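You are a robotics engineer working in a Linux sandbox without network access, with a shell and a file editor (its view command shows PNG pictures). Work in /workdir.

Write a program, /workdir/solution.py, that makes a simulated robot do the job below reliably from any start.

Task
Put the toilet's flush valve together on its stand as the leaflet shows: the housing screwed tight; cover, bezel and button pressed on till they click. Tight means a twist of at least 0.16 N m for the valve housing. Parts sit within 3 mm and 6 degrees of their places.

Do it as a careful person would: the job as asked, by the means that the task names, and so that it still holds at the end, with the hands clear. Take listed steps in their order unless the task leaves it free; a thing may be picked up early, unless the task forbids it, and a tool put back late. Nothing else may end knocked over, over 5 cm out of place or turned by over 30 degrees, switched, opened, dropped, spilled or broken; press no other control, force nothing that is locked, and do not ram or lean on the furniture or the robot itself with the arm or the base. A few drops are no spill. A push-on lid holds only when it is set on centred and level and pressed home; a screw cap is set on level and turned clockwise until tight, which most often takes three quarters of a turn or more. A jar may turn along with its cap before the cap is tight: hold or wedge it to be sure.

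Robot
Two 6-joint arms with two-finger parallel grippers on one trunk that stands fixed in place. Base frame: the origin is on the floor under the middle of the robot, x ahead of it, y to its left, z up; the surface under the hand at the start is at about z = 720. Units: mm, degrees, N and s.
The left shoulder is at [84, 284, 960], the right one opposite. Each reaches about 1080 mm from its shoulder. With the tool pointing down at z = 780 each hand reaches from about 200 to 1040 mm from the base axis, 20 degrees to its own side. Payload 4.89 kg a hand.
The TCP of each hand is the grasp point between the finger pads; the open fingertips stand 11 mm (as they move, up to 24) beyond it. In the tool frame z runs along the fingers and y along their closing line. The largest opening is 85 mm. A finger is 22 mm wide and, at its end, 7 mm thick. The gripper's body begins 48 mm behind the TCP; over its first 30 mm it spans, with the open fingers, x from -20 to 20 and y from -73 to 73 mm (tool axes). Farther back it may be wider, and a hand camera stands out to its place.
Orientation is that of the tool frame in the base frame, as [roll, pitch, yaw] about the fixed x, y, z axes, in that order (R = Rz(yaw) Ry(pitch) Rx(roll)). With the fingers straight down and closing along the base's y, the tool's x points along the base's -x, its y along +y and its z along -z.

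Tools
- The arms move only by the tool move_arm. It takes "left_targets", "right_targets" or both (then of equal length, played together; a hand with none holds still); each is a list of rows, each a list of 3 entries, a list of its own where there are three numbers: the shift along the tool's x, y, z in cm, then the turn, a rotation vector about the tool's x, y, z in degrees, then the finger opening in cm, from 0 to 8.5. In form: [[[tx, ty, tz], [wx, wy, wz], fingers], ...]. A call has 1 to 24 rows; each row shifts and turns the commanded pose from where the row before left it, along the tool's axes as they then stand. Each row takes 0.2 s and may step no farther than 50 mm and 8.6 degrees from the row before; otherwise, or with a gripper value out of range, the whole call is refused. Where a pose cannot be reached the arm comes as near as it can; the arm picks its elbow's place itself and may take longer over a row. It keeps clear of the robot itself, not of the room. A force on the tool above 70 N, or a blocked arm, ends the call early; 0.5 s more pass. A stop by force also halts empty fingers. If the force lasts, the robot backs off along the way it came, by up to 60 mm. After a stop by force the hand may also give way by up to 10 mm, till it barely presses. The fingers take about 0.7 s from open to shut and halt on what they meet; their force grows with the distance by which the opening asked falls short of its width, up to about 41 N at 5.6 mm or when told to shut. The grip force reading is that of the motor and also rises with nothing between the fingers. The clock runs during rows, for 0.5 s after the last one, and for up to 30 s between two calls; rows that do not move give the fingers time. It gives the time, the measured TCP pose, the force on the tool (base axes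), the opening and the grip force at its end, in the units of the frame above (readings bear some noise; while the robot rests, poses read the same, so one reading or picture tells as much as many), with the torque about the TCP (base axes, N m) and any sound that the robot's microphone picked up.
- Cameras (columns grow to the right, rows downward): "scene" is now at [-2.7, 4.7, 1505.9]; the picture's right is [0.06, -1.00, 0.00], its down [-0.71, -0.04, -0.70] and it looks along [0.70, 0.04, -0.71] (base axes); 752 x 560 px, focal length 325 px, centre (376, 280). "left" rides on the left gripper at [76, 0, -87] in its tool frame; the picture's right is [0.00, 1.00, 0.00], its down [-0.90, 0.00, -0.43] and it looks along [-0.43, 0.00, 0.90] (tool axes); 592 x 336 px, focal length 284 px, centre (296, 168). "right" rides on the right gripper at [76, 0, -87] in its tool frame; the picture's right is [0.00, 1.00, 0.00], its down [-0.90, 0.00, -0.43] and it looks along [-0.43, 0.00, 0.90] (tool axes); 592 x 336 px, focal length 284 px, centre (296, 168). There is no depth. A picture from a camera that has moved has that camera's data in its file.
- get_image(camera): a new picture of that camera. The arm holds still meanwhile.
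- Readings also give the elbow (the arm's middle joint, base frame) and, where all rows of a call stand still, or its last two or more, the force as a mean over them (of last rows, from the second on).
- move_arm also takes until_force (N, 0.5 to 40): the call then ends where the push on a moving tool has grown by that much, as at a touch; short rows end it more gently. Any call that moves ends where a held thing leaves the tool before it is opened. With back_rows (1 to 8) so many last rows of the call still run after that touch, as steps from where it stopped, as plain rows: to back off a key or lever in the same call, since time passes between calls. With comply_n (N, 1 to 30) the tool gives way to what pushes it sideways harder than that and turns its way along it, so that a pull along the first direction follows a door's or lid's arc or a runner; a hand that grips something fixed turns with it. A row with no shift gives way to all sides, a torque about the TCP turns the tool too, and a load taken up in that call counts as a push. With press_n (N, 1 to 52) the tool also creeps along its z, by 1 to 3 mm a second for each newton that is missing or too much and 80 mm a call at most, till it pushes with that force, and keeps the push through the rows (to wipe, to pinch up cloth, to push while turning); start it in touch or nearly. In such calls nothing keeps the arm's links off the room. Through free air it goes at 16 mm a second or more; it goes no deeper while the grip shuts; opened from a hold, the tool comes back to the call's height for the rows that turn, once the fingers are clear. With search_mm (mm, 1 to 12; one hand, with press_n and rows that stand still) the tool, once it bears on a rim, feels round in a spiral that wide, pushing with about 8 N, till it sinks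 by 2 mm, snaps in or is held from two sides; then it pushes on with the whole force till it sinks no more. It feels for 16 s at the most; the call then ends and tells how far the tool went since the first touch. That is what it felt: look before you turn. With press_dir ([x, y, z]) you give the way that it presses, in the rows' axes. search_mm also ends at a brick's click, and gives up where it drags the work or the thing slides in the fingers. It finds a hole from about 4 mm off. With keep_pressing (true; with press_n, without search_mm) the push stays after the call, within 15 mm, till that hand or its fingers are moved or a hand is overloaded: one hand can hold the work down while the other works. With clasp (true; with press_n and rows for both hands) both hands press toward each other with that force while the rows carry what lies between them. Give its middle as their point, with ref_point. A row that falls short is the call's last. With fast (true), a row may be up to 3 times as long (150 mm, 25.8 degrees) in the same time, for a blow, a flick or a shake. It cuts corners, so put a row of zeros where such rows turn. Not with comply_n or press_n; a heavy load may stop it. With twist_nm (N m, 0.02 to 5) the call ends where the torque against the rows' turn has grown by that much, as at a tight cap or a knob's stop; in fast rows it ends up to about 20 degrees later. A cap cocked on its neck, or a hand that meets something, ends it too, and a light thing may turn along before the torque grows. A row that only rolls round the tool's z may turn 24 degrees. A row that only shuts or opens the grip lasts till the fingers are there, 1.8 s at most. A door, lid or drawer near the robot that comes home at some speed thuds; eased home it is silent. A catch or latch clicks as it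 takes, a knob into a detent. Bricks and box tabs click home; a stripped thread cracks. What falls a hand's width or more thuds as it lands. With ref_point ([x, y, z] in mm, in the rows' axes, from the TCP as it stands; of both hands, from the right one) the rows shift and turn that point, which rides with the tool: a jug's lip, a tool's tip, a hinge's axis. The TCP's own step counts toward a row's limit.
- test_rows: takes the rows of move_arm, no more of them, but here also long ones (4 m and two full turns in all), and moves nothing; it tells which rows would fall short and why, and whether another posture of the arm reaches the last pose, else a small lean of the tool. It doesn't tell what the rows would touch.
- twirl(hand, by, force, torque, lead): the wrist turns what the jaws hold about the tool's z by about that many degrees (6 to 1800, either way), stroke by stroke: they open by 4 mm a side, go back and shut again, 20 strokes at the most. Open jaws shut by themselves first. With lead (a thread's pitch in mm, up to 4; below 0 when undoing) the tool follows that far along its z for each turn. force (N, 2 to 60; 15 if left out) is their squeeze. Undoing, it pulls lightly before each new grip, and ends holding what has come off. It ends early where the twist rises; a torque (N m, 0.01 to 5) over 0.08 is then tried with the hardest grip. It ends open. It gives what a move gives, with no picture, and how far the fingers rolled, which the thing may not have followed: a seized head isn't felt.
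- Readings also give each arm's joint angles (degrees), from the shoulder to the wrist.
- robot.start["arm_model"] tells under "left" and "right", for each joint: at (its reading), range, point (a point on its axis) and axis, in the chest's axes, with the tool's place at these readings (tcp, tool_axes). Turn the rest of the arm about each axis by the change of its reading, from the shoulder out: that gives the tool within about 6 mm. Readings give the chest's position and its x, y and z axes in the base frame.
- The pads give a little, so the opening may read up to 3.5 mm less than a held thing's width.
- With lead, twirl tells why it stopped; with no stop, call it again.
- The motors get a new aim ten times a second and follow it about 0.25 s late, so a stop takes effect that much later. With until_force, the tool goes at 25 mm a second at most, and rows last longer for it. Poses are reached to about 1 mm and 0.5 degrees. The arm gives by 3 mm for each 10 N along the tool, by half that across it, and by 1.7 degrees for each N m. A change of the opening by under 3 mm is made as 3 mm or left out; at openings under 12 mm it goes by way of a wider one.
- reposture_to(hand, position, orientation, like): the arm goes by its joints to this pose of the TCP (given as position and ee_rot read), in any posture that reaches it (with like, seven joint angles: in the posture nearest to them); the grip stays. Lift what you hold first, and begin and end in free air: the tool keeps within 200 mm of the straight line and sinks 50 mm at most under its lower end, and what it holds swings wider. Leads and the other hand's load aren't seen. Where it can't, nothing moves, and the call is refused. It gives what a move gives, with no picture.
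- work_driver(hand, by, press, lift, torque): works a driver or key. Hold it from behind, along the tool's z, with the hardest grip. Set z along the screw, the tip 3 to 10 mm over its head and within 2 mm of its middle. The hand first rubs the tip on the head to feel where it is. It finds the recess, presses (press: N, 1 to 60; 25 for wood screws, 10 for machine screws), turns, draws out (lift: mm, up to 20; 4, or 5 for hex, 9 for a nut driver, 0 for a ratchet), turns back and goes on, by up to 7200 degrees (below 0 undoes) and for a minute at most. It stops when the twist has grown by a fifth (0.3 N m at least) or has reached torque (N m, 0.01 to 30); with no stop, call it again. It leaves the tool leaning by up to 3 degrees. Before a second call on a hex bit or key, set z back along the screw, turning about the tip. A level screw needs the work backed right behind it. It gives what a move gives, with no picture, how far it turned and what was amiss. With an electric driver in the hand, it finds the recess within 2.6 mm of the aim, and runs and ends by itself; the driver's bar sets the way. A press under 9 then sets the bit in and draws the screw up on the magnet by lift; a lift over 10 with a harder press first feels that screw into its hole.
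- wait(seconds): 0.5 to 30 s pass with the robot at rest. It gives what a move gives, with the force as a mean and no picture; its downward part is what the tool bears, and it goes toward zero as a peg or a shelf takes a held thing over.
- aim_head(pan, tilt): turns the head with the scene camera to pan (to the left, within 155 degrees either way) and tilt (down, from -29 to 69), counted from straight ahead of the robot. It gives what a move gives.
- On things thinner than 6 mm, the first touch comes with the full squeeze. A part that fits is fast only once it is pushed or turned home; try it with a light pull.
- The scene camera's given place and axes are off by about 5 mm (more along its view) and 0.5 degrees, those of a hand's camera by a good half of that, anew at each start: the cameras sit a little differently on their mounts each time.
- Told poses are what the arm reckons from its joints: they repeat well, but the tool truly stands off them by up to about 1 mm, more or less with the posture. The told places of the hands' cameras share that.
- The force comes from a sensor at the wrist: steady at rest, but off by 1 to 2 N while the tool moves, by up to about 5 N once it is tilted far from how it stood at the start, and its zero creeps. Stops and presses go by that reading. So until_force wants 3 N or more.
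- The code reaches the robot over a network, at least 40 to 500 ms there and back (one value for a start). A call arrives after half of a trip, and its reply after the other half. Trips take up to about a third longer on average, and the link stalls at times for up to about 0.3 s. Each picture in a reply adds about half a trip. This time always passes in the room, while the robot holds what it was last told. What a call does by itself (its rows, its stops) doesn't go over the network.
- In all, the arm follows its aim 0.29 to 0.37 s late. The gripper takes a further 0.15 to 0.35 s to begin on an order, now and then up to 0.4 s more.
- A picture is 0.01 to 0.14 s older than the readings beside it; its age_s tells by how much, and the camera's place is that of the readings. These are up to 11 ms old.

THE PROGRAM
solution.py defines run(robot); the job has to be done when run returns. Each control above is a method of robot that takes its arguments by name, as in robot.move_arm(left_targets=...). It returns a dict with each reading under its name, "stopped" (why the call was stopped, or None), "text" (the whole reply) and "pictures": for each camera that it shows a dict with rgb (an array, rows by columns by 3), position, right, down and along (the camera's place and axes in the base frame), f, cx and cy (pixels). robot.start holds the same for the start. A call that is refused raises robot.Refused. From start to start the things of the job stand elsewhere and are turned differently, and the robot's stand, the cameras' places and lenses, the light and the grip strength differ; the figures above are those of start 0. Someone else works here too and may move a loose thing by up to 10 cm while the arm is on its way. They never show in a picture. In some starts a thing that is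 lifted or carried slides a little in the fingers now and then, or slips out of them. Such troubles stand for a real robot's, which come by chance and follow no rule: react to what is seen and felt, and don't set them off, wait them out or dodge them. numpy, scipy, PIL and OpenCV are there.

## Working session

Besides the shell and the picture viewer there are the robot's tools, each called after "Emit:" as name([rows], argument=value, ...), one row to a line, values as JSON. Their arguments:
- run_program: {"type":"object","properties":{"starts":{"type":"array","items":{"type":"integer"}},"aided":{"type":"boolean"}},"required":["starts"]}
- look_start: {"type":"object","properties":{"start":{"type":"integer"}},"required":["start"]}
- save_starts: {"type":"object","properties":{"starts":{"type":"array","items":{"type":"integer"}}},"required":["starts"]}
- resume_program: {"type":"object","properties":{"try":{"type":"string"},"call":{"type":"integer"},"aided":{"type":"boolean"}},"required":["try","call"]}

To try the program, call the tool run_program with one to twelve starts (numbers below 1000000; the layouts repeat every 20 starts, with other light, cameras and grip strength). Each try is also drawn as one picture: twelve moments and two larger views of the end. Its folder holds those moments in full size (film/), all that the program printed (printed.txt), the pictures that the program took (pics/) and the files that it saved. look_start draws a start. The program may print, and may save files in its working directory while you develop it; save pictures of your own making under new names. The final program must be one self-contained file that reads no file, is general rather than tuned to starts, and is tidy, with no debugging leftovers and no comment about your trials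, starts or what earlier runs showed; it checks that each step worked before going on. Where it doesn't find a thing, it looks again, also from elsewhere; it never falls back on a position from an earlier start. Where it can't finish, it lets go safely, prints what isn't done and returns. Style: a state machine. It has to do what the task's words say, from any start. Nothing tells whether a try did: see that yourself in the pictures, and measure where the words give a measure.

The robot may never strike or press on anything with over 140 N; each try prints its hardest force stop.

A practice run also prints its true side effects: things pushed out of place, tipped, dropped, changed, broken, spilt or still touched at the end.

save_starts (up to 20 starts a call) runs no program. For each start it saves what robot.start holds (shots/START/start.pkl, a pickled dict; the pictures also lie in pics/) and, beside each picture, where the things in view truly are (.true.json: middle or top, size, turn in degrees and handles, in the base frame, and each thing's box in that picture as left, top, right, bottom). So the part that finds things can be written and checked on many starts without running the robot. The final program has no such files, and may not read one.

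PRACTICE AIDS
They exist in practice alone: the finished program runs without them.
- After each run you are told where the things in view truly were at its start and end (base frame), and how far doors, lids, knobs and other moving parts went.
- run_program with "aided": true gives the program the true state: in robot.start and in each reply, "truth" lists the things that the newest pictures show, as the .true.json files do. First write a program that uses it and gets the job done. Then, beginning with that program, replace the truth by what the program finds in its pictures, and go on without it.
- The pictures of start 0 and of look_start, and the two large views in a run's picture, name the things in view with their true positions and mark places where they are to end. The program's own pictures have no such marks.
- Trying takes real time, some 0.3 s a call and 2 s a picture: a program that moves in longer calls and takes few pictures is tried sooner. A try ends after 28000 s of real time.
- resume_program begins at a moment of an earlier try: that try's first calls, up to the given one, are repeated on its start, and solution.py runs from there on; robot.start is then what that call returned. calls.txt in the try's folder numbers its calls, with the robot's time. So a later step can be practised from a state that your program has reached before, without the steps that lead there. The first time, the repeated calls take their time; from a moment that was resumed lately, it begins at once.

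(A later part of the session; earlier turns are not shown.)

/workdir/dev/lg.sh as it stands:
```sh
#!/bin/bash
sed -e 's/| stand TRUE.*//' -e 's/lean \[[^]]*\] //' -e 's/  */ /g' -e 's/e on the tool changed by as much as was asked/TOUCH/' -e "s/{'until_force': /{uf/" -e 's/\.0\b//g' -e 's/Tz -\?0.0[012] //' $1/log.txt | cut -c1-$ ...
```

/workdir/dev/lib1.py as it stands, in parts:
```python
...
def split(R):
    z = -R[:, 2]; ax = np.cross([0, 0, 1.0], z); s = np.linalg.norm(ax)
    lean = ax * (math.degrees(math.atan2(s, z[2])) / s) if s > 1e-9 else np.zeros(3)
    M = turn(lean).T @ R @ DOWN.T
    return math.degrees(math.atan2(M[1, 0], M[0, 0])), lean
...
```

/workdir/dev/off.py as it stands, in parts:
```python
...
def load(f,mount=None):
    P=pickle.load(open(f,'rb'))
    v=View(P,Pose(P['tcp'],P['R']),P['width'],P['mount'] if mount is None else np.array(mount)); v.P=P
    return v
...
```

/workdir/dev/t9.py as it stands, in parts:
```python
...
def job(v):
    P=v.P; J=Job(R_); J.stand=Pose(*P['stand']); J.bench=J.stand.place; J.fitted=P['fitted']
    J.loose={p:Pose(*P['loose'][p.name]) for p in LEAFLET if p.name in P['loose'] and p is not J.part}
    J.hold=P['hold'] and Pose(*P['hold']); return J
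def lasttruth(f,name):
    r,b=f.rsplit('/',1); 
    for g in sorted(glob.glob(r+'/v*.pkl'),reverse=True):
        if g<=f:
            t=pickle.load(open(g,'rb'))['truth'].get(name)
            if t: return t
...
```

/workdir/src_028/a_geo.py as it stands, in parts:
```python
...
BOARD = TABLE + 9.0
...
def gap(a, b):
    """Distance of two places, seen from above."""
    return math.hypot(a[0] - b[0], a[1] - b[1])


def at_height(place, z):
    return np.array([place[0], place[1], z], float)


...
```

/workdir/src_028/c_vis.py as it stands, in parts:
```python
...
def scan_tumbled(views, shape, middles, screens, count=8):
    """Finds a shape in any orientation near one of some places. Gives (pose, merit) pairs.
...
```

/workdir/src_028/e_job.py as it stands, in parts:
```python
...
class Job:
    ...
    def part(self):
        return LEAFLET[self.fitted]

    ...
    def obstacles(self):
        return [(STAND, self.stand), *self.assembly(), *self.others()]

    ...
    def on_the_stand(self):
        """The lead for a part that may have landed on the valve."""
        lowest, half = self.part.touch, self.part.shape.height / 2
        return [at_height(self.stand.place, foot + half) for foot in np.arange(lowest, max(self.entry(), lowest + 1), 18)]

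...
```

Emit:
run_program(starts=[100,101,102,103,104,105,106,107,108,109])

```text
start 100: the program ran to its end; ended at 454 s after 241 calls; force stops 0; side effects: none; picture: runs/029_start100/film.png
truly, at the start (base frame, mm): valve stand middle [685.0, 120.0, 732.0], turned -90.0 degrees; valve seat middle [775.0, 290.0, 752.0], turned -90.0 degrees; rubber seal middle [670.0, 290.0, 739.0], turned -90.0 degrees; valve piston middle [787.0, -40.0, 787.0], turned -90.0 degrees; valve float middle [775.0, 390.0, 744.0], turned -90.0 degrees; spacer ring middle [670.0, 390.0, 735.0], turned -90.0 degrees; valve housing middle [789.0, -164.0, 758.0], turned -90.0 degrees; valve cover middle [661.0, -164.0, 744.0], turned -90.0 degrees; button bezel middle [661.0, -36.0, 742.0], turned -90.0 degrees; flush button middle [725.0, -96.0, 738.0], turned -90.0 degrees; housing board middle [725.0, -100.0, 734.0], turned -90.0 degrees; seal board middle [725.0, 340.0, 728.0], turned -90.0 degrees
truly, at the end (base frame, mm): valve stand middle [685.0, 120.0, 732.0], turned -90.0 degrees; valve seat middle [686.0, 120.0, 757.0], turned -31.0 degrees; spacer ring middle [686.0, 120.0, 852.0], turned -45.0 degrees; valve housing middle [686.0, 120.0, 793.0], turned 98.0 degrees; valve cover middle [686.0, 120.0, 831.0], turned -89.0 degrees; button bezel middle [686.0, 120.0, 879.0], turned -94.0 degrees; flush button middle [686.0, 120.0, 892.0], turned -90.0 degrees; seal board middle [725.0, 338.0, 728.0], turned -90.0 degrees
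valve seat: fitted
rubber seal: fitted
valve piston: fitted
valve housing: tight at 0.26 N m
valve housing: fitted
valve float: fitted
valve cover: clicked
valve cover: fitted
carry: stopped in row 8 (left hand): the held thing left the tool; the commanded pose is now the measured one
spacer ring: slipped out of the fingers
spacer ring: fitted
button bezel: clicked
button bezel: fitted
flush button: clicked
flush button: fitted
The flush valve is put together.

start 101: the program ran to its end; ended at 374 s after 216 calls; force stops 0; side effects: none; picture: runs/029_start101/film.png
truly, at the start (base frame, mm): valve stand middle [635.0, 70.0, 732.0], turned -90.0 degrees; valve seat middle [725.0, 240.0, 752.0], turned -90.0 degrees; rubber seal middle [620.0, 240.0, 739.0], turned -90.0 degrees; valve piston middle [737.0, -90.0, 787.0], turned -90.0 degrees; valve float middle [725.0, 340.0, 744.0], turned -90.0 degrees; spacer ring middle [620.0, 340.0, 735.0], turned -90.0 degrees; valve housing middle [739.0, -214.0, 758.0], turned -90.0 degrees; valve cover middle [611.0, -214.0, 744.0], turned -90.0 degrees; button bezel middle [611.0, -86.0, 742.0], turned -90.0 degrees; flush button middle [675.0, -146.0, 738.0], turned -90.0 degrees; housing board middle [675.0, -150.0, 734.0], turned -90.0 degrees; seal board middle [675.0, 290.0, 728.0], turned -90.0 degrees; flush valve leaflet middle [961.0, 77.0, 853.0], turned -92.0 degrees
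truly, at the end (base frame, mm): valve stand middle [635.0, 70.0, 732.0], turned -90.0 degrees; valve seat middle [635.0, 70.0, 757.0], turned -92.0 degrees; valve piston middle [636.0, 70.0, 820.0], turned -131.0 degrees; spacer ring middle [636.0, 70.0, 852.0], turned -91.0 degrees; valve housing middle [635.0, 70.0, 793.0], turned 94.0 degrees; valve cover middle [635.0, 70.0, 831.0], turned -89.0 degrees; button bezel middle [636.0, 70.0, 879.0], turned -90.0 degrees; flush button middle [636.0, 70.0, 892.0], turned -91.0 degrees; seal board middle [675.0, 290.0, 728.0], turned -90.0 degrees; housing board middle [675.0, -150.0, 734.0], turned -90.0 degrees
valve seat: fitted
rubber seal: fitted
valve piston: fitted
valve housing: tight at 0.29 N m
valve housing: fitted
valve float: fitted
valve cover: clicked
valve cover: fitted
spacer ring: fitted
button bezel: clicked
button bezel: fitted
flush button: clicked
flush button: fitted
The flush valve is put together.

start 102: the program ran to its end; ended at 477 s after 218 calls; force stops 0; side effects: none; picture: runs/029_start102/film.png
truly, at the start (base frame, mm): valve stand middle [735.0, 70.0, 732.0], turned -90.0 degrees; valve seat middle [825.0, 240.0, 752.0], turned -90.0 degrees; rubber seal middle [720.0, 240.0, 739.0], turned -90.0 degrees; valve piston middle [837.0, -90.0, 787.0], turned -90.0 degrees; valve float middle [825.0, 340.0, 744.0], turned -90.0 degrees; spacer ring middle [720.0, 340.0, 735.0], turned -90.0 degrees; valve housing middle [839.0, -214.0, 758.0], turned -90.0 degrees; valve cover middle [711.0, -214.0, 744.0], turned -90.0 degrees; button bezel middle [711.0, -86.0, 742.0], turned -90.0 degrees; flush button middle [775.0, -146.0, 738.0], turned -90.0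 degrees; housing board middle [775.0, -150.0, 734.0], turned -90.0 degrees; seal board middle [775.0, 290.0, 728.0], turned -90.0 degrees
truly, at the end (base frame, mm): valve stand middle [735.0, 70.0, 732.0], turned -90.0 degrees; valve seat middle [736.0, 70.0, 757.0], turned -91.0 degrees; spacer ring middle [736.0, 70.0, 852.0], turned -89.0 degrees; valve housing middle [736.0, 70.0, 793.0], turned 97.0 degrees; valve cover middle [736.0, 70.0, 831.0], turned -107.0 degrees; button bezel middle [736.0, 70.0, 879.0], turned -90.0 degrees; flush button middle [736.0, 70.0, 892.0], turned -90.0 degrees; seal board middle [775.0, 290.0, 728.0], turned -90.0 degrees
valve seat: fitted
rubber seal: fitted
valve piston: fitted
valve housing: tight at 0.26 N m
valve housing: fitted
valve float: fitted
valve cover: clicked
valve cover: fitted
spacer ring: fitted
button bezel: clicked
button bezel: fitted
flush button: clicked
flush button: fitted
The flush valve is put together.

start 103: the program ran to its end; ended at 394 s after 218 calls; force stops 0; side effects: none; picture: runs/029_start103/film.png
truly, at the start (base frame, mm): valve stand middle [685.0, -30.0, 732.0], turned -90.0 degrees; valve seat middle [775.0, 140.0, 752.0], turned -90.0 degrees; rubber seal middle [670.0, 140.0, 739.0], turned -90.0 degrees; valve piston middle [787.0, -190.0, 787.0], turned -90.0 degrees; valve float middle [775.0, 240.0, 744.0], turned -90.0 degrees; spacer ring middle [670.0, 240.0, 735.0], turned -90.0 degrees; valve housing middle [789.0, -314.0, 758.0], turned -90.0 degrees; valve cover middle [661.0, -314.0, 744.0], turned -90.0 degrees; button bezel middle [661.0, -186.0, 742.0], turned -90.0 degrees; flush button middle [725.0, -246.0, 738.0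], turned -90.0 degrees; housing board middle [725.0, -250.0, 734.0], turned -90.0 degrees; seal board middle [725.0, 190.0, 728.0], turned -90.0 degrees
truly, at the end (base frame, mm): valve stand middle [685.0, -30.0, 732.0], turned -90.0 degrees; valve seat middle [685.0, -30.0, 757.0], turned -91.0 degrees; valve piston middle [686.0, -29.0, 820.0], turned -32.0 degrees; spacer ring middle [686.0, -30.0, 852.0], turned -89.0 degrees; valve housing middle [685.0, -30.0, 793.0], turned 90.0 degrees; valve cover middle [685.0, -30.0, 831.0], turned -88.0 degrees; button bezel middle [686.0, -29.0, 879.0], turned -90.0 degrees; flush button middle [686.0, -29.0, 892.0], turned -90.0 degrees; housing board middle [725.0, -250.0, 734.0], turned -90.0 degrees; seal board middle [725.0, 190.0, 728.0], turned -90.0 degrees
valve seat: fitted
rubber seal: fitted
valve piston: fitted
valve housing: tight at 0.26 N m
valve housing: fitted
valve float: fitted
valve cover: clicked
valve cover: fitted
spacer ring: fitted
button bezel: clicked
button bezel: fitted
flush button: clicked
flush button: fitted
The flush valve is put together.

start 104: the program ran to its end; ended at 449 s after 216 calls; force stops 0; side effects: none; picture: runs/029_start104/film.png
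truly, at the start (base frame, mm): valve stand middle [685.0, -30.0, 732.0], turned -90.0 degrees; valve seat middle [775.0, 140.0, 752.0], turned -90.0 degrees; rubber seal middle [670.0, 140.0, 739.0], turned -90.0 degrees; valve piston middle [787.0, -190.0, 787.0], turned -90.0 degrees; valve float middle [775.0, 240.0, 744.0], turned -90.0 degrees; spacer ring middle [670.0, 240.0, 735.0], turned -90.0 degrees; valve housing middle [789.0, -314.0, 758.0], turned -90.0 degrees; valve cover middle [661.0, -314.0, 744.0], turned -90.0 degrees; button bezel middle [661.0, -186.0, 742.0], turned -90.0 degrees; flush button middle [725.0, -246.0, 738.0], turned -90.0 degrees; seal board middle [725.0, 190.0, 728.0], turned -90.0 degrees; housing board middle [725.0, -250.0, 734.0], turned -90.0 degrees
truly, at the end (base frame, mm): valve stand middle [685.0, -30.0, 732.0], turned -90.0 degrees; valve seat middle [685.0, -30.0, 757.0], turned -92.0 degrees; valve piston middle [686.0, -29.0, 820.0], turned -76.0 degrees; spacer ring middle [686.0, -30.0, 852.0], turned -80.0 degrees; valve housing middle [685.0, -30.0, 793.0], turned 88.0 degrees; valve cover middle [685.0, -30.0, 831.0], turned -89.0 degrees; button bezel middle [686.0, -29.0, 879.0], turned -90.0 degrees; flush button middle [686.0, -29.0, 892.0], turned -91.0 degrees; housing board middle [725.0, -250.0, 734.0], turned -90.0 degrees; seal board middle [725.0, 190.0, 728.0], turned -90.0 degrees
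valve seat: fitted
rubber seal: fitted
valve piston: fitted
valve housing: tight at 0.64 N m
valve housing: fitted
valve float: fitted
valve cover: clicked
valve cover: fitted
spacer ring: fitted
button bezel: clicked
button bezel: fitted
flush button: clicked
flush button: fitted
The flush valve is put together.

start 105: the program ran to its end; ended at 475 s after 217 calls; force stops 0; side effects: none; picture: runs/029_start105/film.png
truly, at the start (base frame, mm): valve stand middle [735.0, 20.0, 732.0], turned -90.0 degrees; valve seat middle [825.0, 190.0, 752.0], turned -90.0 degrees; rubber seal middle [720.0, 190.0, 739.0], turned -90.0 degrees; valve piston middle [837.0, -140.0, 787.0], turned -90.0 degrees; valve float middle [825.0, 290.0, 744.0], turned -90.0 degrees; spacer ring middle [720.0, 290.0, 735.0], turned -90.0 degrees; valve housing middle [839.0, -264.0, 758.0], turned -90.0 degrees; valve cover middle [711.0, -264.0, 744.0], turned -90.0 degrees; button bezel middle [711.0, -136.0, 742.0], turned -90.0 degrees; flush button middle [775.0, -196.0, 738.0], turned -90.0 degrees; seal board middle [775.0, 240.0, 728.0], turned -90.0 degrees; housing board middle [775.0, -200.0, 734.0], turned -90.0 degrees; small towel middle [1037.0, 485.0, 742.0], its own corners [[1007.0, 483.0, 723.0], [921.0, 421.0, 751.0], [968.0, 446.0, 779.0], [1125.0, 613.0, 728.0]], 26% lying open
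truly, at the end (base frame, mm): valve stand middle [735.0, 20.0, 732.0], turned -90.0 degrees; valve seat middle [736.0, 20.0, 757.0], turned -91.0 degrees; spacer ring middle [736.0, 20.0, 852.0], turned -90.0 degrees; valve housing middle [736.0, 20.0, 793.0], turned 97.0 degrees; valve cover middle [736.0, 20.0, 831.0], turned -89.0 degrees; button bezel middle [736.0, 21.0, 879.0], turned -91.0 degrees; flush button middle [736.0, 21.0, 892.0], turned -89.0 degrees; seal board middle [775.0, 240.0, 728.0], turned -90.0 degrees; housing board middle [775.0, -200.0, 734.0], turned -90.0 degrees
valve seat: fitted
rubber seal: fitted
valve piston: fitted
valve housing: tight at 0.30 N m
valve housing: fitted
valve float: fitted
valve cover: clicked
valve cover: fitted
spacer ring: fitted
button bezel: clicked
button bezel: fitted
flush button: clicked
flush button: fitted
The flush valve is put together.

start 106: the program ran to its end; ended at 479 s after 214 calls; force stops 0; side effects: none; picture: runs/029_start106/film.png
truly, at the start (base frame, mm): valve stand middle [635.0, -80.0, 732.0], turned -90.0 degrees; valve seat middle [725.0, 90.0, 752.0], turned -90.0 degrees; rubber seal middle [620.0, 90.0, 739.0], turned -90.0 degrees; valve piston middle [737.0, -240.0, 787.0], turned -90.0 degrees; valve float middle [725.0, 190.0, 744.0], turned -90.0 degrees; spacer ring middle [620.0, 190.0, 735.0], turned -90.0 degrees; valve housing middle [739.0, -364.0, 758.0], turned -90.0 degrees; valve cover middle [611.0, -364.0, 744.0], turned -90.0 degrees; button bezel middle [611.0, -236.0, 742.0], turned -90.0 degrees; flush button middle [675.0, -296.0, 738.0], turned -90.0 degrees; housing board middle [675.0, -300.0, 734.0], turned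 -90.0 degrees; seal board middle [675.0, 140.0, 728.0], turned -90.0 degrees
truly, at the end (base frame, mm): valve stand middle [635.0, -80.0, 732.0], turned -90.0 degrees; valve seat middle [635.0, -80.0, 757.0], turned -92.0 degrees; valve piston middle [635.0, -80.0, 820.0], turned -93.0 degrees; spacer ring middle [636.0, -80.0, 852.0], turned -89.0 degrees; valve housing middle [635.0, -80.0, 793.0], turned 96.0 degrees; valve cover middle [635.0, -80.0, 831.0], turned -89.0 degrees; button bezel middle [635.0, -80.0, 879.0], turned -90.0 degrees; flush button middle [635.0, -80.0, 892.0], turned -90.0 degrees; housing board middle [675.0, -300.0, 734.0], turned -90.0 degrees; seal board middle [675.0, 140.0, 728.0], turned -90.0 degrees
valve seat: fitted
rubber seal: fitted
valve piston: fitted
valve housing: tight at 0.29 N m
valve housing: fitted
valve float: fitted
valve cover: clicked
valve cover: fitted
spacer ring: fitted
button bezel: clicked
button bezel: fitted
flush button: clicked
flush button: fitted
The flush valve is put together.

start 107: the program ran to its end; ended at 494 s after 214 calls; force stops 0; side effects: none; picture: runs/029_start107/film.png
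truly, at the start (base frame, mm): valve stand middle [735.0, 20.0, 732.0], turned -90.0 degrees; valve seat middle [825.0, 190.0, 752.0], turned -90.0 degrees; rubber seal middle [720.0, 190.0, 739.0], turned -90.0 degrees; valve piston middle [837.0, -140.0, 787.0], turned -90.0 degrees; valve float middle [825.0, 290.0, 744.0], turned -90.0 degrees; spacer ring middle [720.0, 290.0, 735.0], turned -90.0 degrees; valve housing middle [839.0, -264.0, 758.0], turned -90.0 degrees; valve cover middle [711.0, -264.0, 744.0], turned -90.0 degrees; button bezel middle [711.0, -136.0, 742.0], turned -90.0 degrees; flush button middle [775.0, -196.0, 738.0], turned -90.0 degrees; housing board middle [775.0, -200.0, 734.0], turned -90.0 degrees; seal board middle [775.0, 240.0, 728.0], turned -90.0 degrees
truly, at the end (base frame, mm): valve stand middle [735.0, 20.0, 732.0], turned -90.0 degrees; valve seat middle [735.0, 20.0, 757.0], turned -92.0 degrees; valve piston middle [736.0, 21.0, 820.0], turned -152.0 degrees; spacer ring middle [735.0, 20.0, 852.0], turned -89.0 degrees; valve housing middle [735.0, 20.0, 793.0], turned 95.0 degrees; valve cover middle [735.0, 20.0, 831.0], turned -89.0 degrees; button bezel middle [736.0, 21.0, 879.0], turned -91.0 degrees; flush button middle [736.0, 21.0, 892.0], turned -90.0 degrees; seal board middle [775.0, 240.0, 728.0], turned -90.0 degrees; housing board middle [775.0, -200.0, 734.0], turned -90.0 degrees
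valve seat: fitted
rubber seal: fitted
valve piston: fitted
valve housing: tight at 0.27 N m
valve housing: fitted
valve float: fitted
valve cover: clicked
valve cover: fitted
spacer ring: fitted
button bezel: clicked
button bezel: fitted
flush button: clicked
flush button: fitted
The flush valve is put together.

start 108: the program ran to its end; ended at 390 s after 216 calls; force stops 0; side effects: none; picture: runs/029_start108/film.png
truly, at the start (base frame, mm): valve stand middle [635.0, 120.0, 732.0], turned -90.0 degrees; valve seat middle [727.0, 294.0, 752.0], turned -89.0 degrees; rubber seal middle [622.0, 293.0, 739.0], turned -89.0 degrees; valve piston middle [737.0, -40.0, 787.0], turned -90.0 degrees; valve float middle [725.0, 394.0, 744.0], turned -89.0 degrees; spacer ring middle [620.0, 393.0, 735.0], turned -89.0 degrees; valve housing middle [739.0, -164.0, 758.0], turned -90.0 degrees; valve cover middle [611.0, -164.0, 744.0], turned -90.0 degrees; button bezel middle [611.0, -36.0, 742.0], turned -90.0 degrees; flush button middle [675.0, -96.0, 738.0], turned -90.0 degrees; seal board middle [676.0, 343.0, 728.0], turned -89.0 degrees; housing board middle [675.0, -100.0, 734.0], turned -90.0 degrees
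truly, at the end (base frame, mm): valve stand middle [635.0, 120.0, 732.0], turned -90.0 degrees; valve seat middle [635.0, 120.0, 757.0], turned -91.0 degrees; spacer ring middle [636.0, 121.0, 852.0], turned -89.0 degrees; valve housing middle [635.0, 120.0, 793.0], turned 97.0 degrees; valve cover middle [635.0, 120.0, 831.0], turned -89.0 degrees; button bezel middle [636.0, 120.0, 879.0], turned -90.0 degrees; flush button middle [636.0, 120.0, 892.0], turned -89.0 degrees; seal board middle [676.0, 343.0, 728.0], turned -89.0 degrees
valve seat: fitted
rubber seal: fitted
valve piston: fitted
valve housing: tight at 0.26 N m
valve housing: fitted
valve float: fitted
valve cover: clicked
valve cover: fitted
spacer ring: fitted
button bezel: clicked
button bezel: fitted
flush button: clicked
flush button: fitted
The flush valve is put together.

start 109: the program ran to its end; ended at 465 s after 247 calls; force stops 0; side effects: none; picture: runs/029_start109/film.png
truly, at the start (base frame, mm): valve stand middle [666.0, 120.0, 732.0], turned -88.0 degrees; valve seat middle [775.0, 290.0, 752.0], turned -90.0 degrees; rubber seal middle [670.0, 290.0, 739.0], turned -90.0 degrees; valve piston middle [787.0, -40.0, 787.0], turned -90.0 degrees; valve float middle [775.0, 390.0, 744.0], turned -90.0 degrees; spacer ring middle [670.0, 390.0, 735.0], turned -90.0 degrees; valve housing middle [789.0, -164.0, 758.0], turned -90.0 degrees; valve cover middle [661.0, -164.0, 744.0], turned -90.0 degrees; button bezel middle [661.0, -36.0, 742.0], turned -90.0 degrees; flush button middle [725.0, -96.0, 738.0], turned -90.0 degrees; seal board middle [725.0, 340.0, 728.0], turned -90.0 degrees; housing board middle [725.0, -100.0, 734.0], turned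 -90.0 degrees
truly, at the end (base frame, mm): valve stand middle [592.0, 167.0, 732.0], turned -81.0 degrees; valve seat middle [592.0, 167.0, 757.0], turned -82.0 degrees; spacer ring middle [593.0, 167.0, 852.0], turned -90.0 degrees; valve housing middle [592.0, 167.0, 793.0], turned 88.0 degrees; valve cover middle [592.0, 167.0, 831.0], turned -84.0 degrees; button bezel middle [593.0, 167.0, 879.0], turned -90.0 degrees; flush button middle [593.0, 167.0, 892.0], turned -95.0 degrees; seal board middle [725.0, 340.0, 728.0], turned -90.0 degrees
carry: stopped in row 5 (left hand): the held thing left the tool; the commanded pose is now the measured one
valve seat: slipped out of the fingers
valve seat: fitted
rubber seal: fitted
valve piston: fitted
valve housing: tight at 0.52 N m
valve housing: fitted
valve float: fitted
valve cover: clicked
valve cover: fitted
spacer ring: fitted
button bezel: clicked
button bezel: fitted
flush button: clicked
flush button: fitted
The flush valve is put together.
```

```bash
cd /workdir; ls runs | tail -12; cp solution.py dev/solution_029.py; head -40 runs/029_start109/calls.txt | cut -c1-160
```

```text
028_start29
028_start30
029_start100
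029_start101
029_start102
029_start103
029_start104
029_start105
029_start106
029_start107
029_start108
029_start109
1 3.5 s move_arm
2 6.1 s move_arm
3 6.2 s get_image
4 9.8 s move_arm
5 9.9 s get_image
6 12.8 s move_arm
7 12.9 s get_image
8 15.7 s move_arm
9 15.8 s get_image
10 19.6 s move_arm
11 19.7 s get_image
12 24.0 s move_arm
13 24.1 s get_image
14 27.0 s move_arm
15 27.1 s get_image
16 29.9 s move_arm
17 30.1 s get_image
18 40.4 s move_arm
19 42.9 s move_arm
20 43.0 s get_image
21 46.7 s move_arm
22 46.8 s get_image
23 49.7 s move_arm
24 49.8 s get_image
25 52.7 s move_arm
26 52.8 s get_image
27 61.9 s move_arm
28 62.0 s get_image
29 70.0 s move_arm
30 70.1 s get_image
31 72.1 s move_arm
32 75.5 s move_arm
33 77.8 s move_arm
34 77.9 s get_image
35 79.9 s move_arm
36 81.0 s move_arm
37 82.8 s move_arm
38 84.3 s move_arm
39 85.5 s move_arm
40 85.6 s get_image
```

View /workdir/runs/029_start109/film.png

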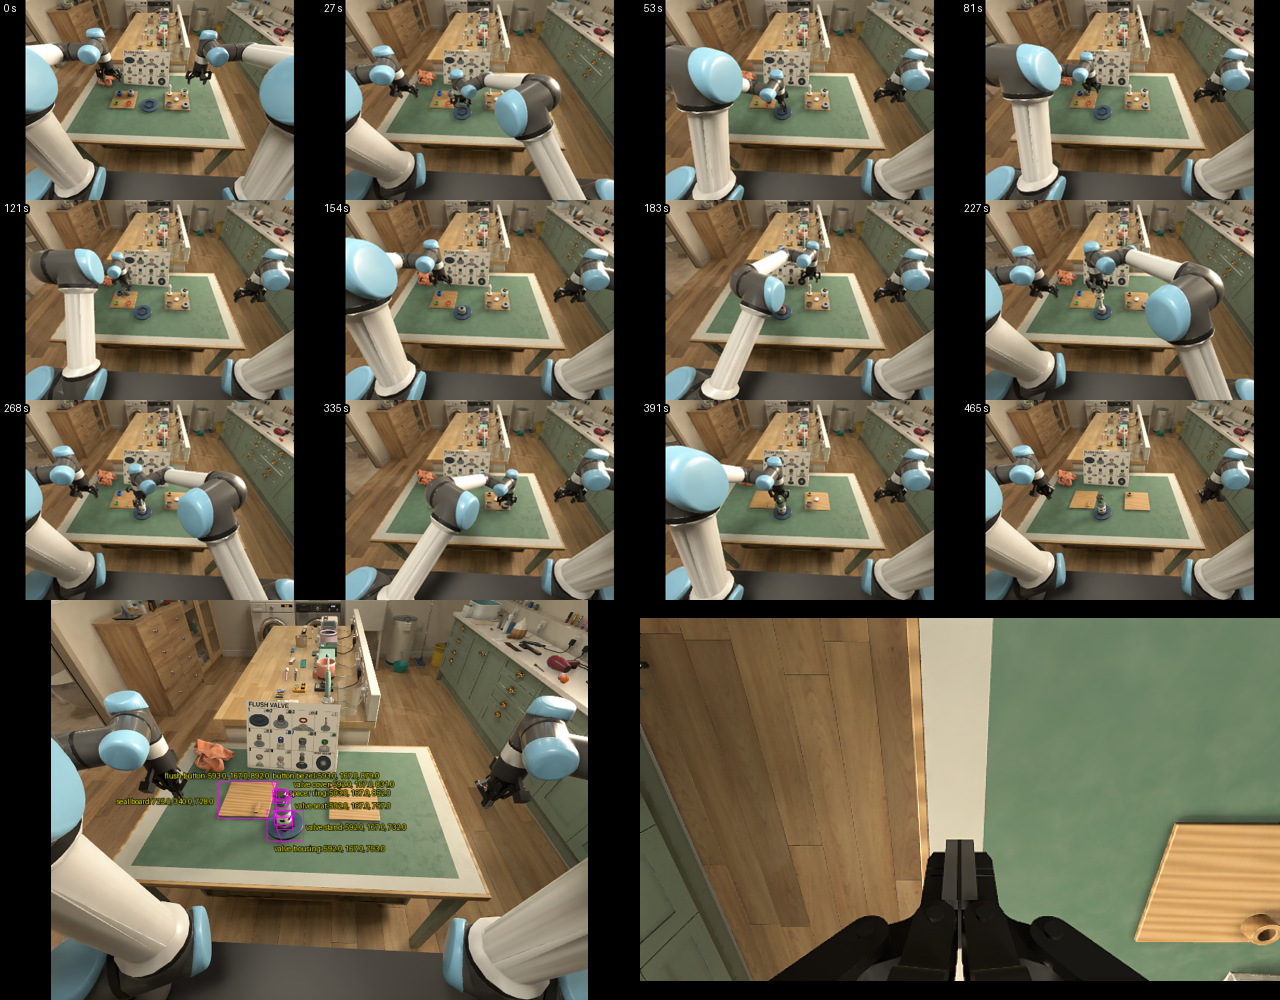

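```bash
cd /workdir; for r in runs/028_start16 runs/028_start25 runs/028_start27; do echo $r; dev/lg.sh $r 150 | awk '/^SCREW/{f=1} /^RELEASE/{f=0} f' | grep press_n | sed -e "s/'press_n'/p/" -e 's/TRUE \[/[/'; done; grep -h "tight at" runs/02*/printed.txt | awk '{print $5}' | sort -n | tr '\n' ' '
```

```text
runs/028_start16
 317.7 r n16 w0 {p: 8, 'twist_nm': 0.2} -> [635. -79.6 829.8] yaw -110 F [-4.5 -1.5 6.9] Tz 0.06 w 58 [635, -79, 797] yaw 47 tilt 1 z [76
 330.2 r n13 w0 {p: 8, 'twist_nm': 0.2} -> [635.7 -79.2 830.3] yaw -70 F [-3.7 -2.6 8.5] Tz 0.07 w 57.6 [636, -79, 795] yaw -133 tilt 0 z
 331.9 r n4 w0 {p: 8} -> [635.7 -79.2 830.1] yaw -89.8 F [-3.7 -2.5 9.1] Tz 0.06 w 57.6 [636, -79, 795] yaw -153 tilt 0 z [765, 824]
 333.6 r n4 w0 {p: 8} -> [635.6 -79.1 829.9] yaw -109.9 F [-3.8 -2.9 6.7] Tz 0.08 w 57.6 [636, -79, 794] yaw -173 tilt 0 z [765, 824]
 344.6 r n4 w0 {p: 8} -> [635.9 -78.5 832.6] yaw 90.3 F [-2.8 -1.2 8. ] Tz 0.06 w 57.2 [636, -79, 794] yaw 168 tilt 0 z [765, 824]
 346.3 r n4 w0 {p: 8} -> [635.8 -78.9 832.3] yaw 70.3 F [-2.6 -0.1 7.8] Tz 0.06 w 57.2 [636, -80, 794] yaw 148 tilt 0 z [765, 823]
 347.9 r n4 w0 {p: 8} -> [635.9 -79.1 832. ] yaw 50.4 F [-1.7 -0.6 7.8] Tz 0.09 w 57.2 [636, -80, 794] yaw 128 tilt 0 z [764, 823]
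 349.6 r n4 w0 {p: 8} -> [635.8 -79. 831.8] yaw 30.3 F [-1.8 -1.3 7.7] Tz 0.12 w 57.2 [636, -80, 793] yaw 108 tilt 0 z [764, 823]
 351.2 r n4 w0 {p: 8} -> [635.9 -79.4 831.6] yaw 12.2 F [-5. -3.3 8.5] Tz 0.21 w 57.2 [635, -80, 793] yaw 90 tilt 0 z [764, 823]
 352.8 r n3 w0 {p: 8} -> [636.2 -78.9 831.3] yaw 2.4 F [-2.9 -1.5 7.5] Tz 0.80 w 56.9 [635, -79, 793] yaw 82 tilt 0 z [764, 822]
runs/028_start25
 715.9 r n16 w0 {p: 8, 'twist_nm': 0.2} -> [735.6 20.4 830.2] yaw -109.9 F [-2. 0. 5.9] Tz 0.04 w 57.7 [736, 20, 797] yaw -140 tilt 0 z [
 728.8 r n13 w0 {p: 8, 'twist_nm': 0.2} -> [735.5 20.1 830.7] yaw -69.8 F [-3.2 0.1 8.1] Tz 0.04 w 58.1 [736, 20, 795] yaw 40 tilt 0 z [7
 730.5 r n4 w0 {p: 8} -> [735.5 20.1 830.5] yaw -89.9 F [-1.3 -1.3 7.6] Tz 0.03 w 58.1 [736, 20, 795] yaw 20 tilt 0 z [765, 824]
 732.2 r n4 w0 {p: 8} -> [735.5 20.1 830.3] yaw -109.8 F [-3.5 -0.8 8.4] Tz 0.04 w 58.1 [736, 20, 794] yaw 0 tilt 0 z [765, 823]
 744.8 r n4 w0 {p: 8} -> [735.5 20.1 831.9] yaw 90.1 F [-2.6 -1.8 7.8] Tz 0.05 w 58.1 [736, 20, 794] yaw -20 tilt 0 z [765, 823]
 746.5 r n4 w0 {p: 8} -> [735.5 20.1 831.7] yaw 70 F [-4.6 -0.6 7.6] Tz 0.05 w 58.1 [736, 20, 794] yaw -40 tilt 0 z [765, 823]
 748.2 r n4 w0 {p: 8} -> [735.4 20.1 831.5] yaw 49.7 F [-4.4 -0.8 7.5] Tz 0.03 w 58.1 [736, 20, 794] yaw -60 tilt 0 z [765, 823]
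 749.9 r n4 w0 {p: 8} -> [735.4 20.2 831.5] yaw 30.2 F [-4.4 -0.8 8. ] Tz 0.14 w 58.1 [736, 20, 793] yaw -79 tilt 0 z [764, 823]
 751.5 r n4 w0 {p: 8} -> [735. 20.4 831.4] yaw 16.1 F [-5. -1.5 10.2] Tz 0.28 w 58.1 [735, 20, 793] yaw -93 tilt 0 z [764, 823]
runs/028_start27
 699.7 r n16 w0 {p: 8, 'twist_nm': 0.2} -> [736.2 19.9 830.5] yaw -109.8 F [-1.3 1.5 8.4] Tz 0.06 w 57.6 [736, 20, 797] yaw 154 tilt 0 z 
 712.5 r n14 w0 {p: 8, 'twist_nm': 0.2} -> [735.5 19.6 830.4] yaw -70.7 F [-2.3 0.8 7.8] Tz 0.05 w 58 [736, 20, 795] yaw -27 tilt 0 z [76
 714.1 r n4 w0 {p: 8} -> [735.8 20.1 830.1] yaw -90.7 F [-1.5 0.3 8.4] Tz 0.05 w 58 [736, 20, 794] yaw -47 tilt 0 z [765, 824]
 715.7 r n4 w0 {p: 8} -> [736. 20. 829.9] yaw -109.7 F [-0.3 1.7 7.9] Tz 0.05 w 58 [736, 20, 794] yaw -66 tilt 0 z [765, 823]
 726.3 r n4 w0 {p: 8} -> [736. 19.2 832.2] yaw 90.2 F [-1.2 -1.5 8. ] Tz 0.05 w 57.6 [736, 20, 794] yaw -86 tilt 0 z [765, 823]
 727.9 r n4 w0 {p: 8} -> [735.9 19.2 832. ] yaw 70 F [-1.9 -2. 8.1] Tz 0.04 w 57.6 [736, 20, 794] yaw -106 tilt 0 z [765, 823]
 729.5 r n4 w0 {p: 8} -> [735.7 19.3 831.8] yaw 50.2 F [-1.4 -1.5 7.9] Tz 0.06 w 57.6 [736, 20, 794] yaw -126 tilt 0 z [765, 823]
 731.1 r n4 w0 {p: 8} -> [735.7 19.2 831.6] yaw 30.2 F [-3. -0.8 7.9] Tz 0.14 w 57.6 [736, 20, 793] yaw -146 tilt 0 z [764, 823]
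 732.7 r n4 w0 {p: 8} -> [735.3 19.4 831.6] yaw 16.6 F [-3.2 -1.5 8.3] Tz 0.24 w 57.6 [735, 20, 793] yaw -160 tilt 0 z [764, 823]
 733.9 r n2 w0 {p: 8} -> [735.4 19.6 831.6] yaw 10.4 F [-2.5 -0.4 6. ] Tz 0.32 w 57.6 [736, 20, 793] yaw -166 tilt 1 z [764, 823]
0.26 0.26 0.26 0.26 0.26 0.26 0.27 0.27 0.27 0.27 0.27 0.28 0.28 0.28 0.28 0.28 0.28 0.29 0.29 0.29 0.29 0.29 0.29 0.30 0.30 0.30 0.30 0.30 0.30 0.31 0.32 0.34 0.52 0.64 0.70 0.76 0.77 0.90 
```

```bash
cd /workdir; cat dev/off.py; for r in runs/02[1-8]*; do echo -n "$(basename $r):$(ls $r | grep -c examine) "; done; echo
cat > dev/t11.py <<'E'
# cache the finds of all examinations, with truth
exec(open('/workdir/dev/t9.py').read().split("def one")[0])
import re
def triples():
    out=[]
    for r in sorted(glob.glob('runs/02[3-8]_*')):
        if not os.path.exists(r+'/log.txt'): continue
        pics=[]
        for l in open(r+'/log.txt'):
            m=re.search(r'PIC (v\d+_examine\S+)',l)
            if m: pics.append(r+'/'+m[1]+'.pkl')
            m=re.search(r'tumbled 3 \[(.*?)\]',l)
            if m and len(pics)>=3: out.append((pics[-3:],np.array([float(x) for x in m[1].split()]))); pics=[]
    return out
def one(a):
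    fs,place=a
    vs=[load(f) for f in fs]; J=job(vs[0]); sh=J.part.shape; t=lasttruth(fs[-1],J.part.name)
    mids=J.on_the_stand() if gap(place,J.stand.place)<3 else [at_height(place,z) for z in sorted({place[2],BOARD+min(sh.radius,sh.height/2)})]
    F=scan_tumbled(vs,sh,mids,J.obstacles())
    return dict(fs=fs,place=place,t=t,F=[(p.place,p.R,m) for p,m in F])
if __name__=='__main__':
    import os
    cv2.setNumThreads(1); T=triples(); print(len(T),flush=True)
    with Pool(2) as P: R=P.map(one,T,1)
    pickle.dump(R,open('dev/exam.pkl','wb'))
E
export OMP_NUM_THREADS=1 OPENBLAS_NUM_THREADS=1; time python3 dev/t11.py
```

```text
"""offline helpers: load the sources and saved views"""
import sys,pickle,glob,json,time
for f in 'a_geo b_parts c_vis d_hand e_job'.split(): exec(open(f'/workdir/src/{f}.py').read())
np.set_printoptions(precision=2,suppress=True,linewidth=220)
PARTS={p.name.split()[1]:p for p in LEAFLET}
def load(f,mount=None):
    P=pickle.load(open(f,'rb'))
    v=View(P,Pose(P['tcp'],P['R']),P['width'],P['mount'] if mount is None else np.array(mount)); v.P=P
    return v
def draw(v,things,scale=2,screens=()):
    im=cv2.resize(np.ascontiguousarray(v.P['rgb'][:,:,::-1]),None,fx=scale,fy=scale,interpolation=cv2.INTER_CUBIC)
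    for sh,pose in things:
        p,t,_=v.outline(sh,pose,screens)
        if not len(p): continue
        q=pose.outer(p); uv=v.project(q); way,w=v.nearest_edges(uv,v.normals(q,t@pose.R.T),1.5)
        for a,ok in zip(uv,(w>0)&(abs(way)<1.1)): cv2.circle(im,tuple(np.round((a+.5)*scale-.5).astype(int).tolist()),1,(0,255,0) if ok else (0,0,255),-1)
    return im
def ps(p): return '%s tilt %.1f yaw %.1f' % (p.place, p.tilt, p.yaw)
021_start11:0 022_start10:0 022_start14:0 022_start3:0 022_start5:0 023_start1:0 023_start15:0 024_start1:114 024_start15:105 025_start16:48 025_start17:54 025_start18:39 025_start19:72 025_start20:33 025_start21:30 026_start22:96 026_start23:0 026_start35:0 026_start41:60 027_start22:12 027_start23:24 027_start35:30 027_start41:18 028_start16:123 028_start24:33 028_start25:63 028_start26:111 028_start27:42 028_start28:66 028_start29:105 028_start30:42 
440
Still running in the background as job /tmp/bash_jobs.1000/f8e2a9817d2b (pid 8105).
```

```bash
cd /workdir; dev/lg.sh runs/028_start28 200 | awk '/DROP valve piston/{f=1} f' | head -34; echo; for s in 25 26 28 30; do grep -h "cannot reach" runs/028_start$s/printed.txt; done; dev/lg.sh runs/028_start25 200 | grep -B7 -A3 "^RECOVER valve piston" | tail -14;  dev/lg.sh runs/028_start30 200 | grep -B7 -A3 "^RECOVER valve seat" | tail -14
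```

```text
DROP valve piston over 14 16
 253.9 l n3 w15 -> [634.1 120.6 883.3] yaw -0.2 F [ 0.4 -0.3 1.7] w 21.6 TRUE [635, 120, 821] yaw -10 tilt 0 z [765, 877]
RECOVER valve piston
 255.1 l n2 w15 -> [634.1 120.6 883.3] yaw -0.2 F [ 0.6 -0.4 1.6] w 21.6 TRUE [635, 120, 821] yaw -10 tilt 0 z [765, 877]
CARRY valve piston
 256.2 l n2 w15 -> [634.1 120.9 883.3] yaw 0.4 F [0.3 0.7 3.7] w 21.6 TRUE [636, 120, 821] yaw -10 tilt 1 z [765, 877]
 PIC v039_carry_piston TRUE [636, 120, 821] yaw -10 tilt 1 z [765, 877] 
 hold False [-0.36 0.62 88.82] axis [-0. -0. -1.] 0.39 world [635.23 121.53 794.49] tilt 0.2 yaw 85.4
RECOVER valve piston
 257.7 l n2 w15 -> [634.1 120.8 883.3] yaw 0.4 F [0.6 0.8 3.7] w 21.6 TRUE [636, 120, 821] yaw -10 tilt 1 z [765, 877]
SET_DOWN valve piston
 261.8 l n17 w15 -> [460. 240.3 836.3] yaw 90 F [-1.8 0.3 30.4] w 21.6 TRUE [460, 241, 776] yaw 80 tilt 1 z [720, 831]
RECOVER valve piston
 263 l n2 w15 -> [460.1 240.2 836.3] yaw 90 F [-1.4 0.3 29.5] w 21.6 TRUE [460, 241, 776] yaw 80 tilt 1 z [720, 831]
CARRY valve piston
 266.9 l n16 w15 -> [632.2 120.2 870.8] yaw -0.2 F [-1.9 0.4 1.1] w 22.1 TRUE [613, 122, 815] yaw -14 tilt 30 z [755, 876]
 268.4 l n2 w15 -> [635.1 120.3 882.4] yaw -0.2 F [-1. -0.2 0.9] w 22.1 TRUE [616, 123, 827] yaw -14 tilt 30 z [767, 887]
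 PIC v040_carry_piston TRUE [616, 123, 827] yaw -14 tilt 30 z [767, 887] 
 hold False [-0.36 0.62 88.82] axis [-0. -0. -1.] 0.30 world [635.92 121.38 793.59] tilt 0.3 yaw 84.8
RECOVER valve piston
 269.8 l n2 w15 -> [635.1 120.3 882.3] yaw -0.2 F [-0.5 0.3 0.7] w 22.1 TRUE [616, 123, 827] yaw -14 tilt 30 z [767, 887]
SET_DOWN valve piston
 274 l n17 w15 -> [456.9 241.2 827.4] yaw -89.8 F [-0.2 0. 3.9] w 22.1 TRUE [459, 260, 772] yaw -104 tilt 30 z [712, 832]
 275 l n9 w15 {uf4} -> [457.2 240.6 826.8] yaw -89.8 F [0.4 0.6 0.6] w 22.1 TOUCH TRUE [459, 261, 772] yaw -105 tilt 34 z [712, 832]
 276.6 l n2 w35 -> [457.2 240.6 827. ] yaw -89.8 F [0.4 0.6 1. ] w 35.7 TRUE [459, 248, 737] yaw 153 tilt 98 z [702, 772]
 278.3 l n5 w35 -> [457. 241.6 897.5] yaw -89.8 F [0.6 0.5 0.8] w 35.7 TRUE [459, 248, 737] yaw 153 tilt 98 z [702, 772]
 279.7 l n3 w35 -> [457.1 241.3 935.2] yaw -89.8 F [-0.2 -0.3 0.7] w 35.7 TRUE [459, 248, 737] yaw 153 tilt 98 z [702, 772]
EXAMINE valve piston
 283.2 l n14 w85 -> [457.6 240.5 892.7] yaw 0 F [0.5 0.1 1.3] w 84.8 TRUE [459, 248, 737] yaw 153 tilt 98 z [702, 772]
 PIC v041_examine_piston TRUE [459, 248, 737] yaw 153 tilt 98 z [702, 772] 
 286.4 l n11 w85 -> [457.6 239.7 893.6] yaw 64.9 F [0. 0.3 0.9] w 85.3 TRUE [459, 248, 737] yaw 153 tilt 98 z [702, 772]
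 PIC v042_examine_piston TRUE [459, 248, 737] yaw 153 tilt 98 z [702, 772] 
 291.3 l n20 w85 -> [457.6 239.7 893.9] yaw -65.1 F [ 0.4 -0.1 1. ] w 85.3 TRUE [459, 248, 737] yaw 153 tilt 98 z [702, 772]
 PIC v043_examine_piston TRUE [459, 248, 737] yaw 153 tilt 98 z [702, 772] 

grip: the right hand cannot reach [772. -70. 804.]
grip: the right hand cannot reach [663.  27. 813.]
grip: the right hand cannot reach [664.  25. 813.]
grip: the left hand cannot reach [ 685. -120.  800.]
grip: the left hand cannot reach [809.  87. 802.]
 282.2 r n2 w35 -> [752. -6.7 886.1] yaw 6.8 F [ 0.3 -1.2 -1.2] w 35.7 TRUE [734, -60, 737] yaw -90 tilt 98 z [707, 767]
 283.9 r n4 w35 -> [752.5 -7.4 934.6] yaw 6.8 F [-0.3 -0.5 -0.6] w 35.7 TRUE [734, -60, 737] yaw -90 tilt 98 z [707, 767]
--
 331.9 r n11 w85 -> [734. -60.4 851.4] yaw 64.9 F [-0.4 -0.7 -0.5] w 85 TRUE [734, -60, 737] yaw -90 tilt 98 z [707, 767]
 PIC v043_examine_piston TRUE [734, -60, 737] yaw -90 tilt 98 z [707, 767] 
 337.2 r n20 w85 -> [734. -60.3 851.5] yaw -65.1 F [-0.1 -0.6 -0.8] w 85 TRUE [734, -60, 737] yaw -90 tilt 98 z [707, 767]
 PIC v044_examine_piston TRUE [734, -60, 737] yaw -90 tilt 98 z [707, 767] 
 tumbled 3 [734. -61. 751.] [733.5 -60. 736.9] t98 0.76 | [734.7 -60. 737.1] t82 0.45 | [748.4 -55.5 728. ] t40 0.13
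GRIP valve piston
 370.6 r n17 w35 -> [769.5 -70.9 934.6] yaw -0.4 F [-1.8 -3.6 -0.4] Tz -0.33 w 35.7 TRUE [734, -60, 737] yaw -90 tilt 98 z [707, 767]
RECOVER valve piston
 372 r n2 w35 -> [769.3 -71. 934.6] yaw -0.5 F [-1.9 -2.9 -0.5] Tz -0.29 w 35.7 TRUE [734, -60, 737] yaw -90 tilt 98 z [707, 767]
 374.1 r n6 w35 -> [768.9 -70.5 934.9] yaw -0.3 F [-0.1 -0.5 -0.1] w 35.7 TRUE [734, -60, 737] yaw -90 tilt 98 z [707, 767]
SEEK valve piston
 74.9 l n2 w78 -> [685.1 20. 845. ] yaw 0.3 F [-0.3 0.1 -0.2] w 78 TRUE [779, 108, 749] yaw 55 tilt 88 z [705, 792]
 76.5 l n4 w78 -> [685. 19.8 935.1] yaw 0.3 F [-0.2 -0.1 -0.4] w 78 TRUE [779, 108, 749] yaw 55 tilt 88 z [705, 792]
--
 115.7 l n11 w85 -> [780.3 107.7 825.7] yaw 65.2 F [-0.3 -0.2 0.1] w 84.8 TRUE [779, 108, 749] yaw 55 tilt 88 z [705, 792]
 PIC v018_examine_seat TRUE [779, 108, 749] yaw 55 tilt 88 z [705, 792] 
 120.9 l n20 w85 -> [780.2 107.7 825.8] yaw -65.1 F [-0.4 -0.3 0.1] w 84.8 TRUE [779, 108, 749] yaw 55 tilt 88 z [705, 792]
 PIC v019_examine_seat TRUE [779, 108, 749] yaw 55 tilt 88 z [705, 792] 
 tumbled 3 [780. 108. 752.] [779.8 108. 749.4] t88 0.70 | [780.4 108.2 742.4] t86 0.42 | [776.2 110.6 747.7] t99 0.39
GRIP valve seat
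 138.7 l n14 w78 -> [798.3 94.2 934.4] yaw -45 F [-0.6 0.6 -0.3] w 78 TRUE [779, 108, 749] yaw 55 tilt 88 z [705, 792]
RECOVER valve seat
 140 l n2 w78 -> [798.3 94.3 934.4] yaw -45.1 F [-0.3 0.4 -0.1] w 78 TRUE [779, 108, 749] yaw 55 tilt 88 z [705, 792]
 141.7 l n4 w78 -> [797.9 94. 934.7] yaw -44.9 F [-0.3 -0.2 -0.3] w 78 TRUE [779, 108, 749] yaw 55 tilt 88 z [705, 792]
SEEK valve seat
```

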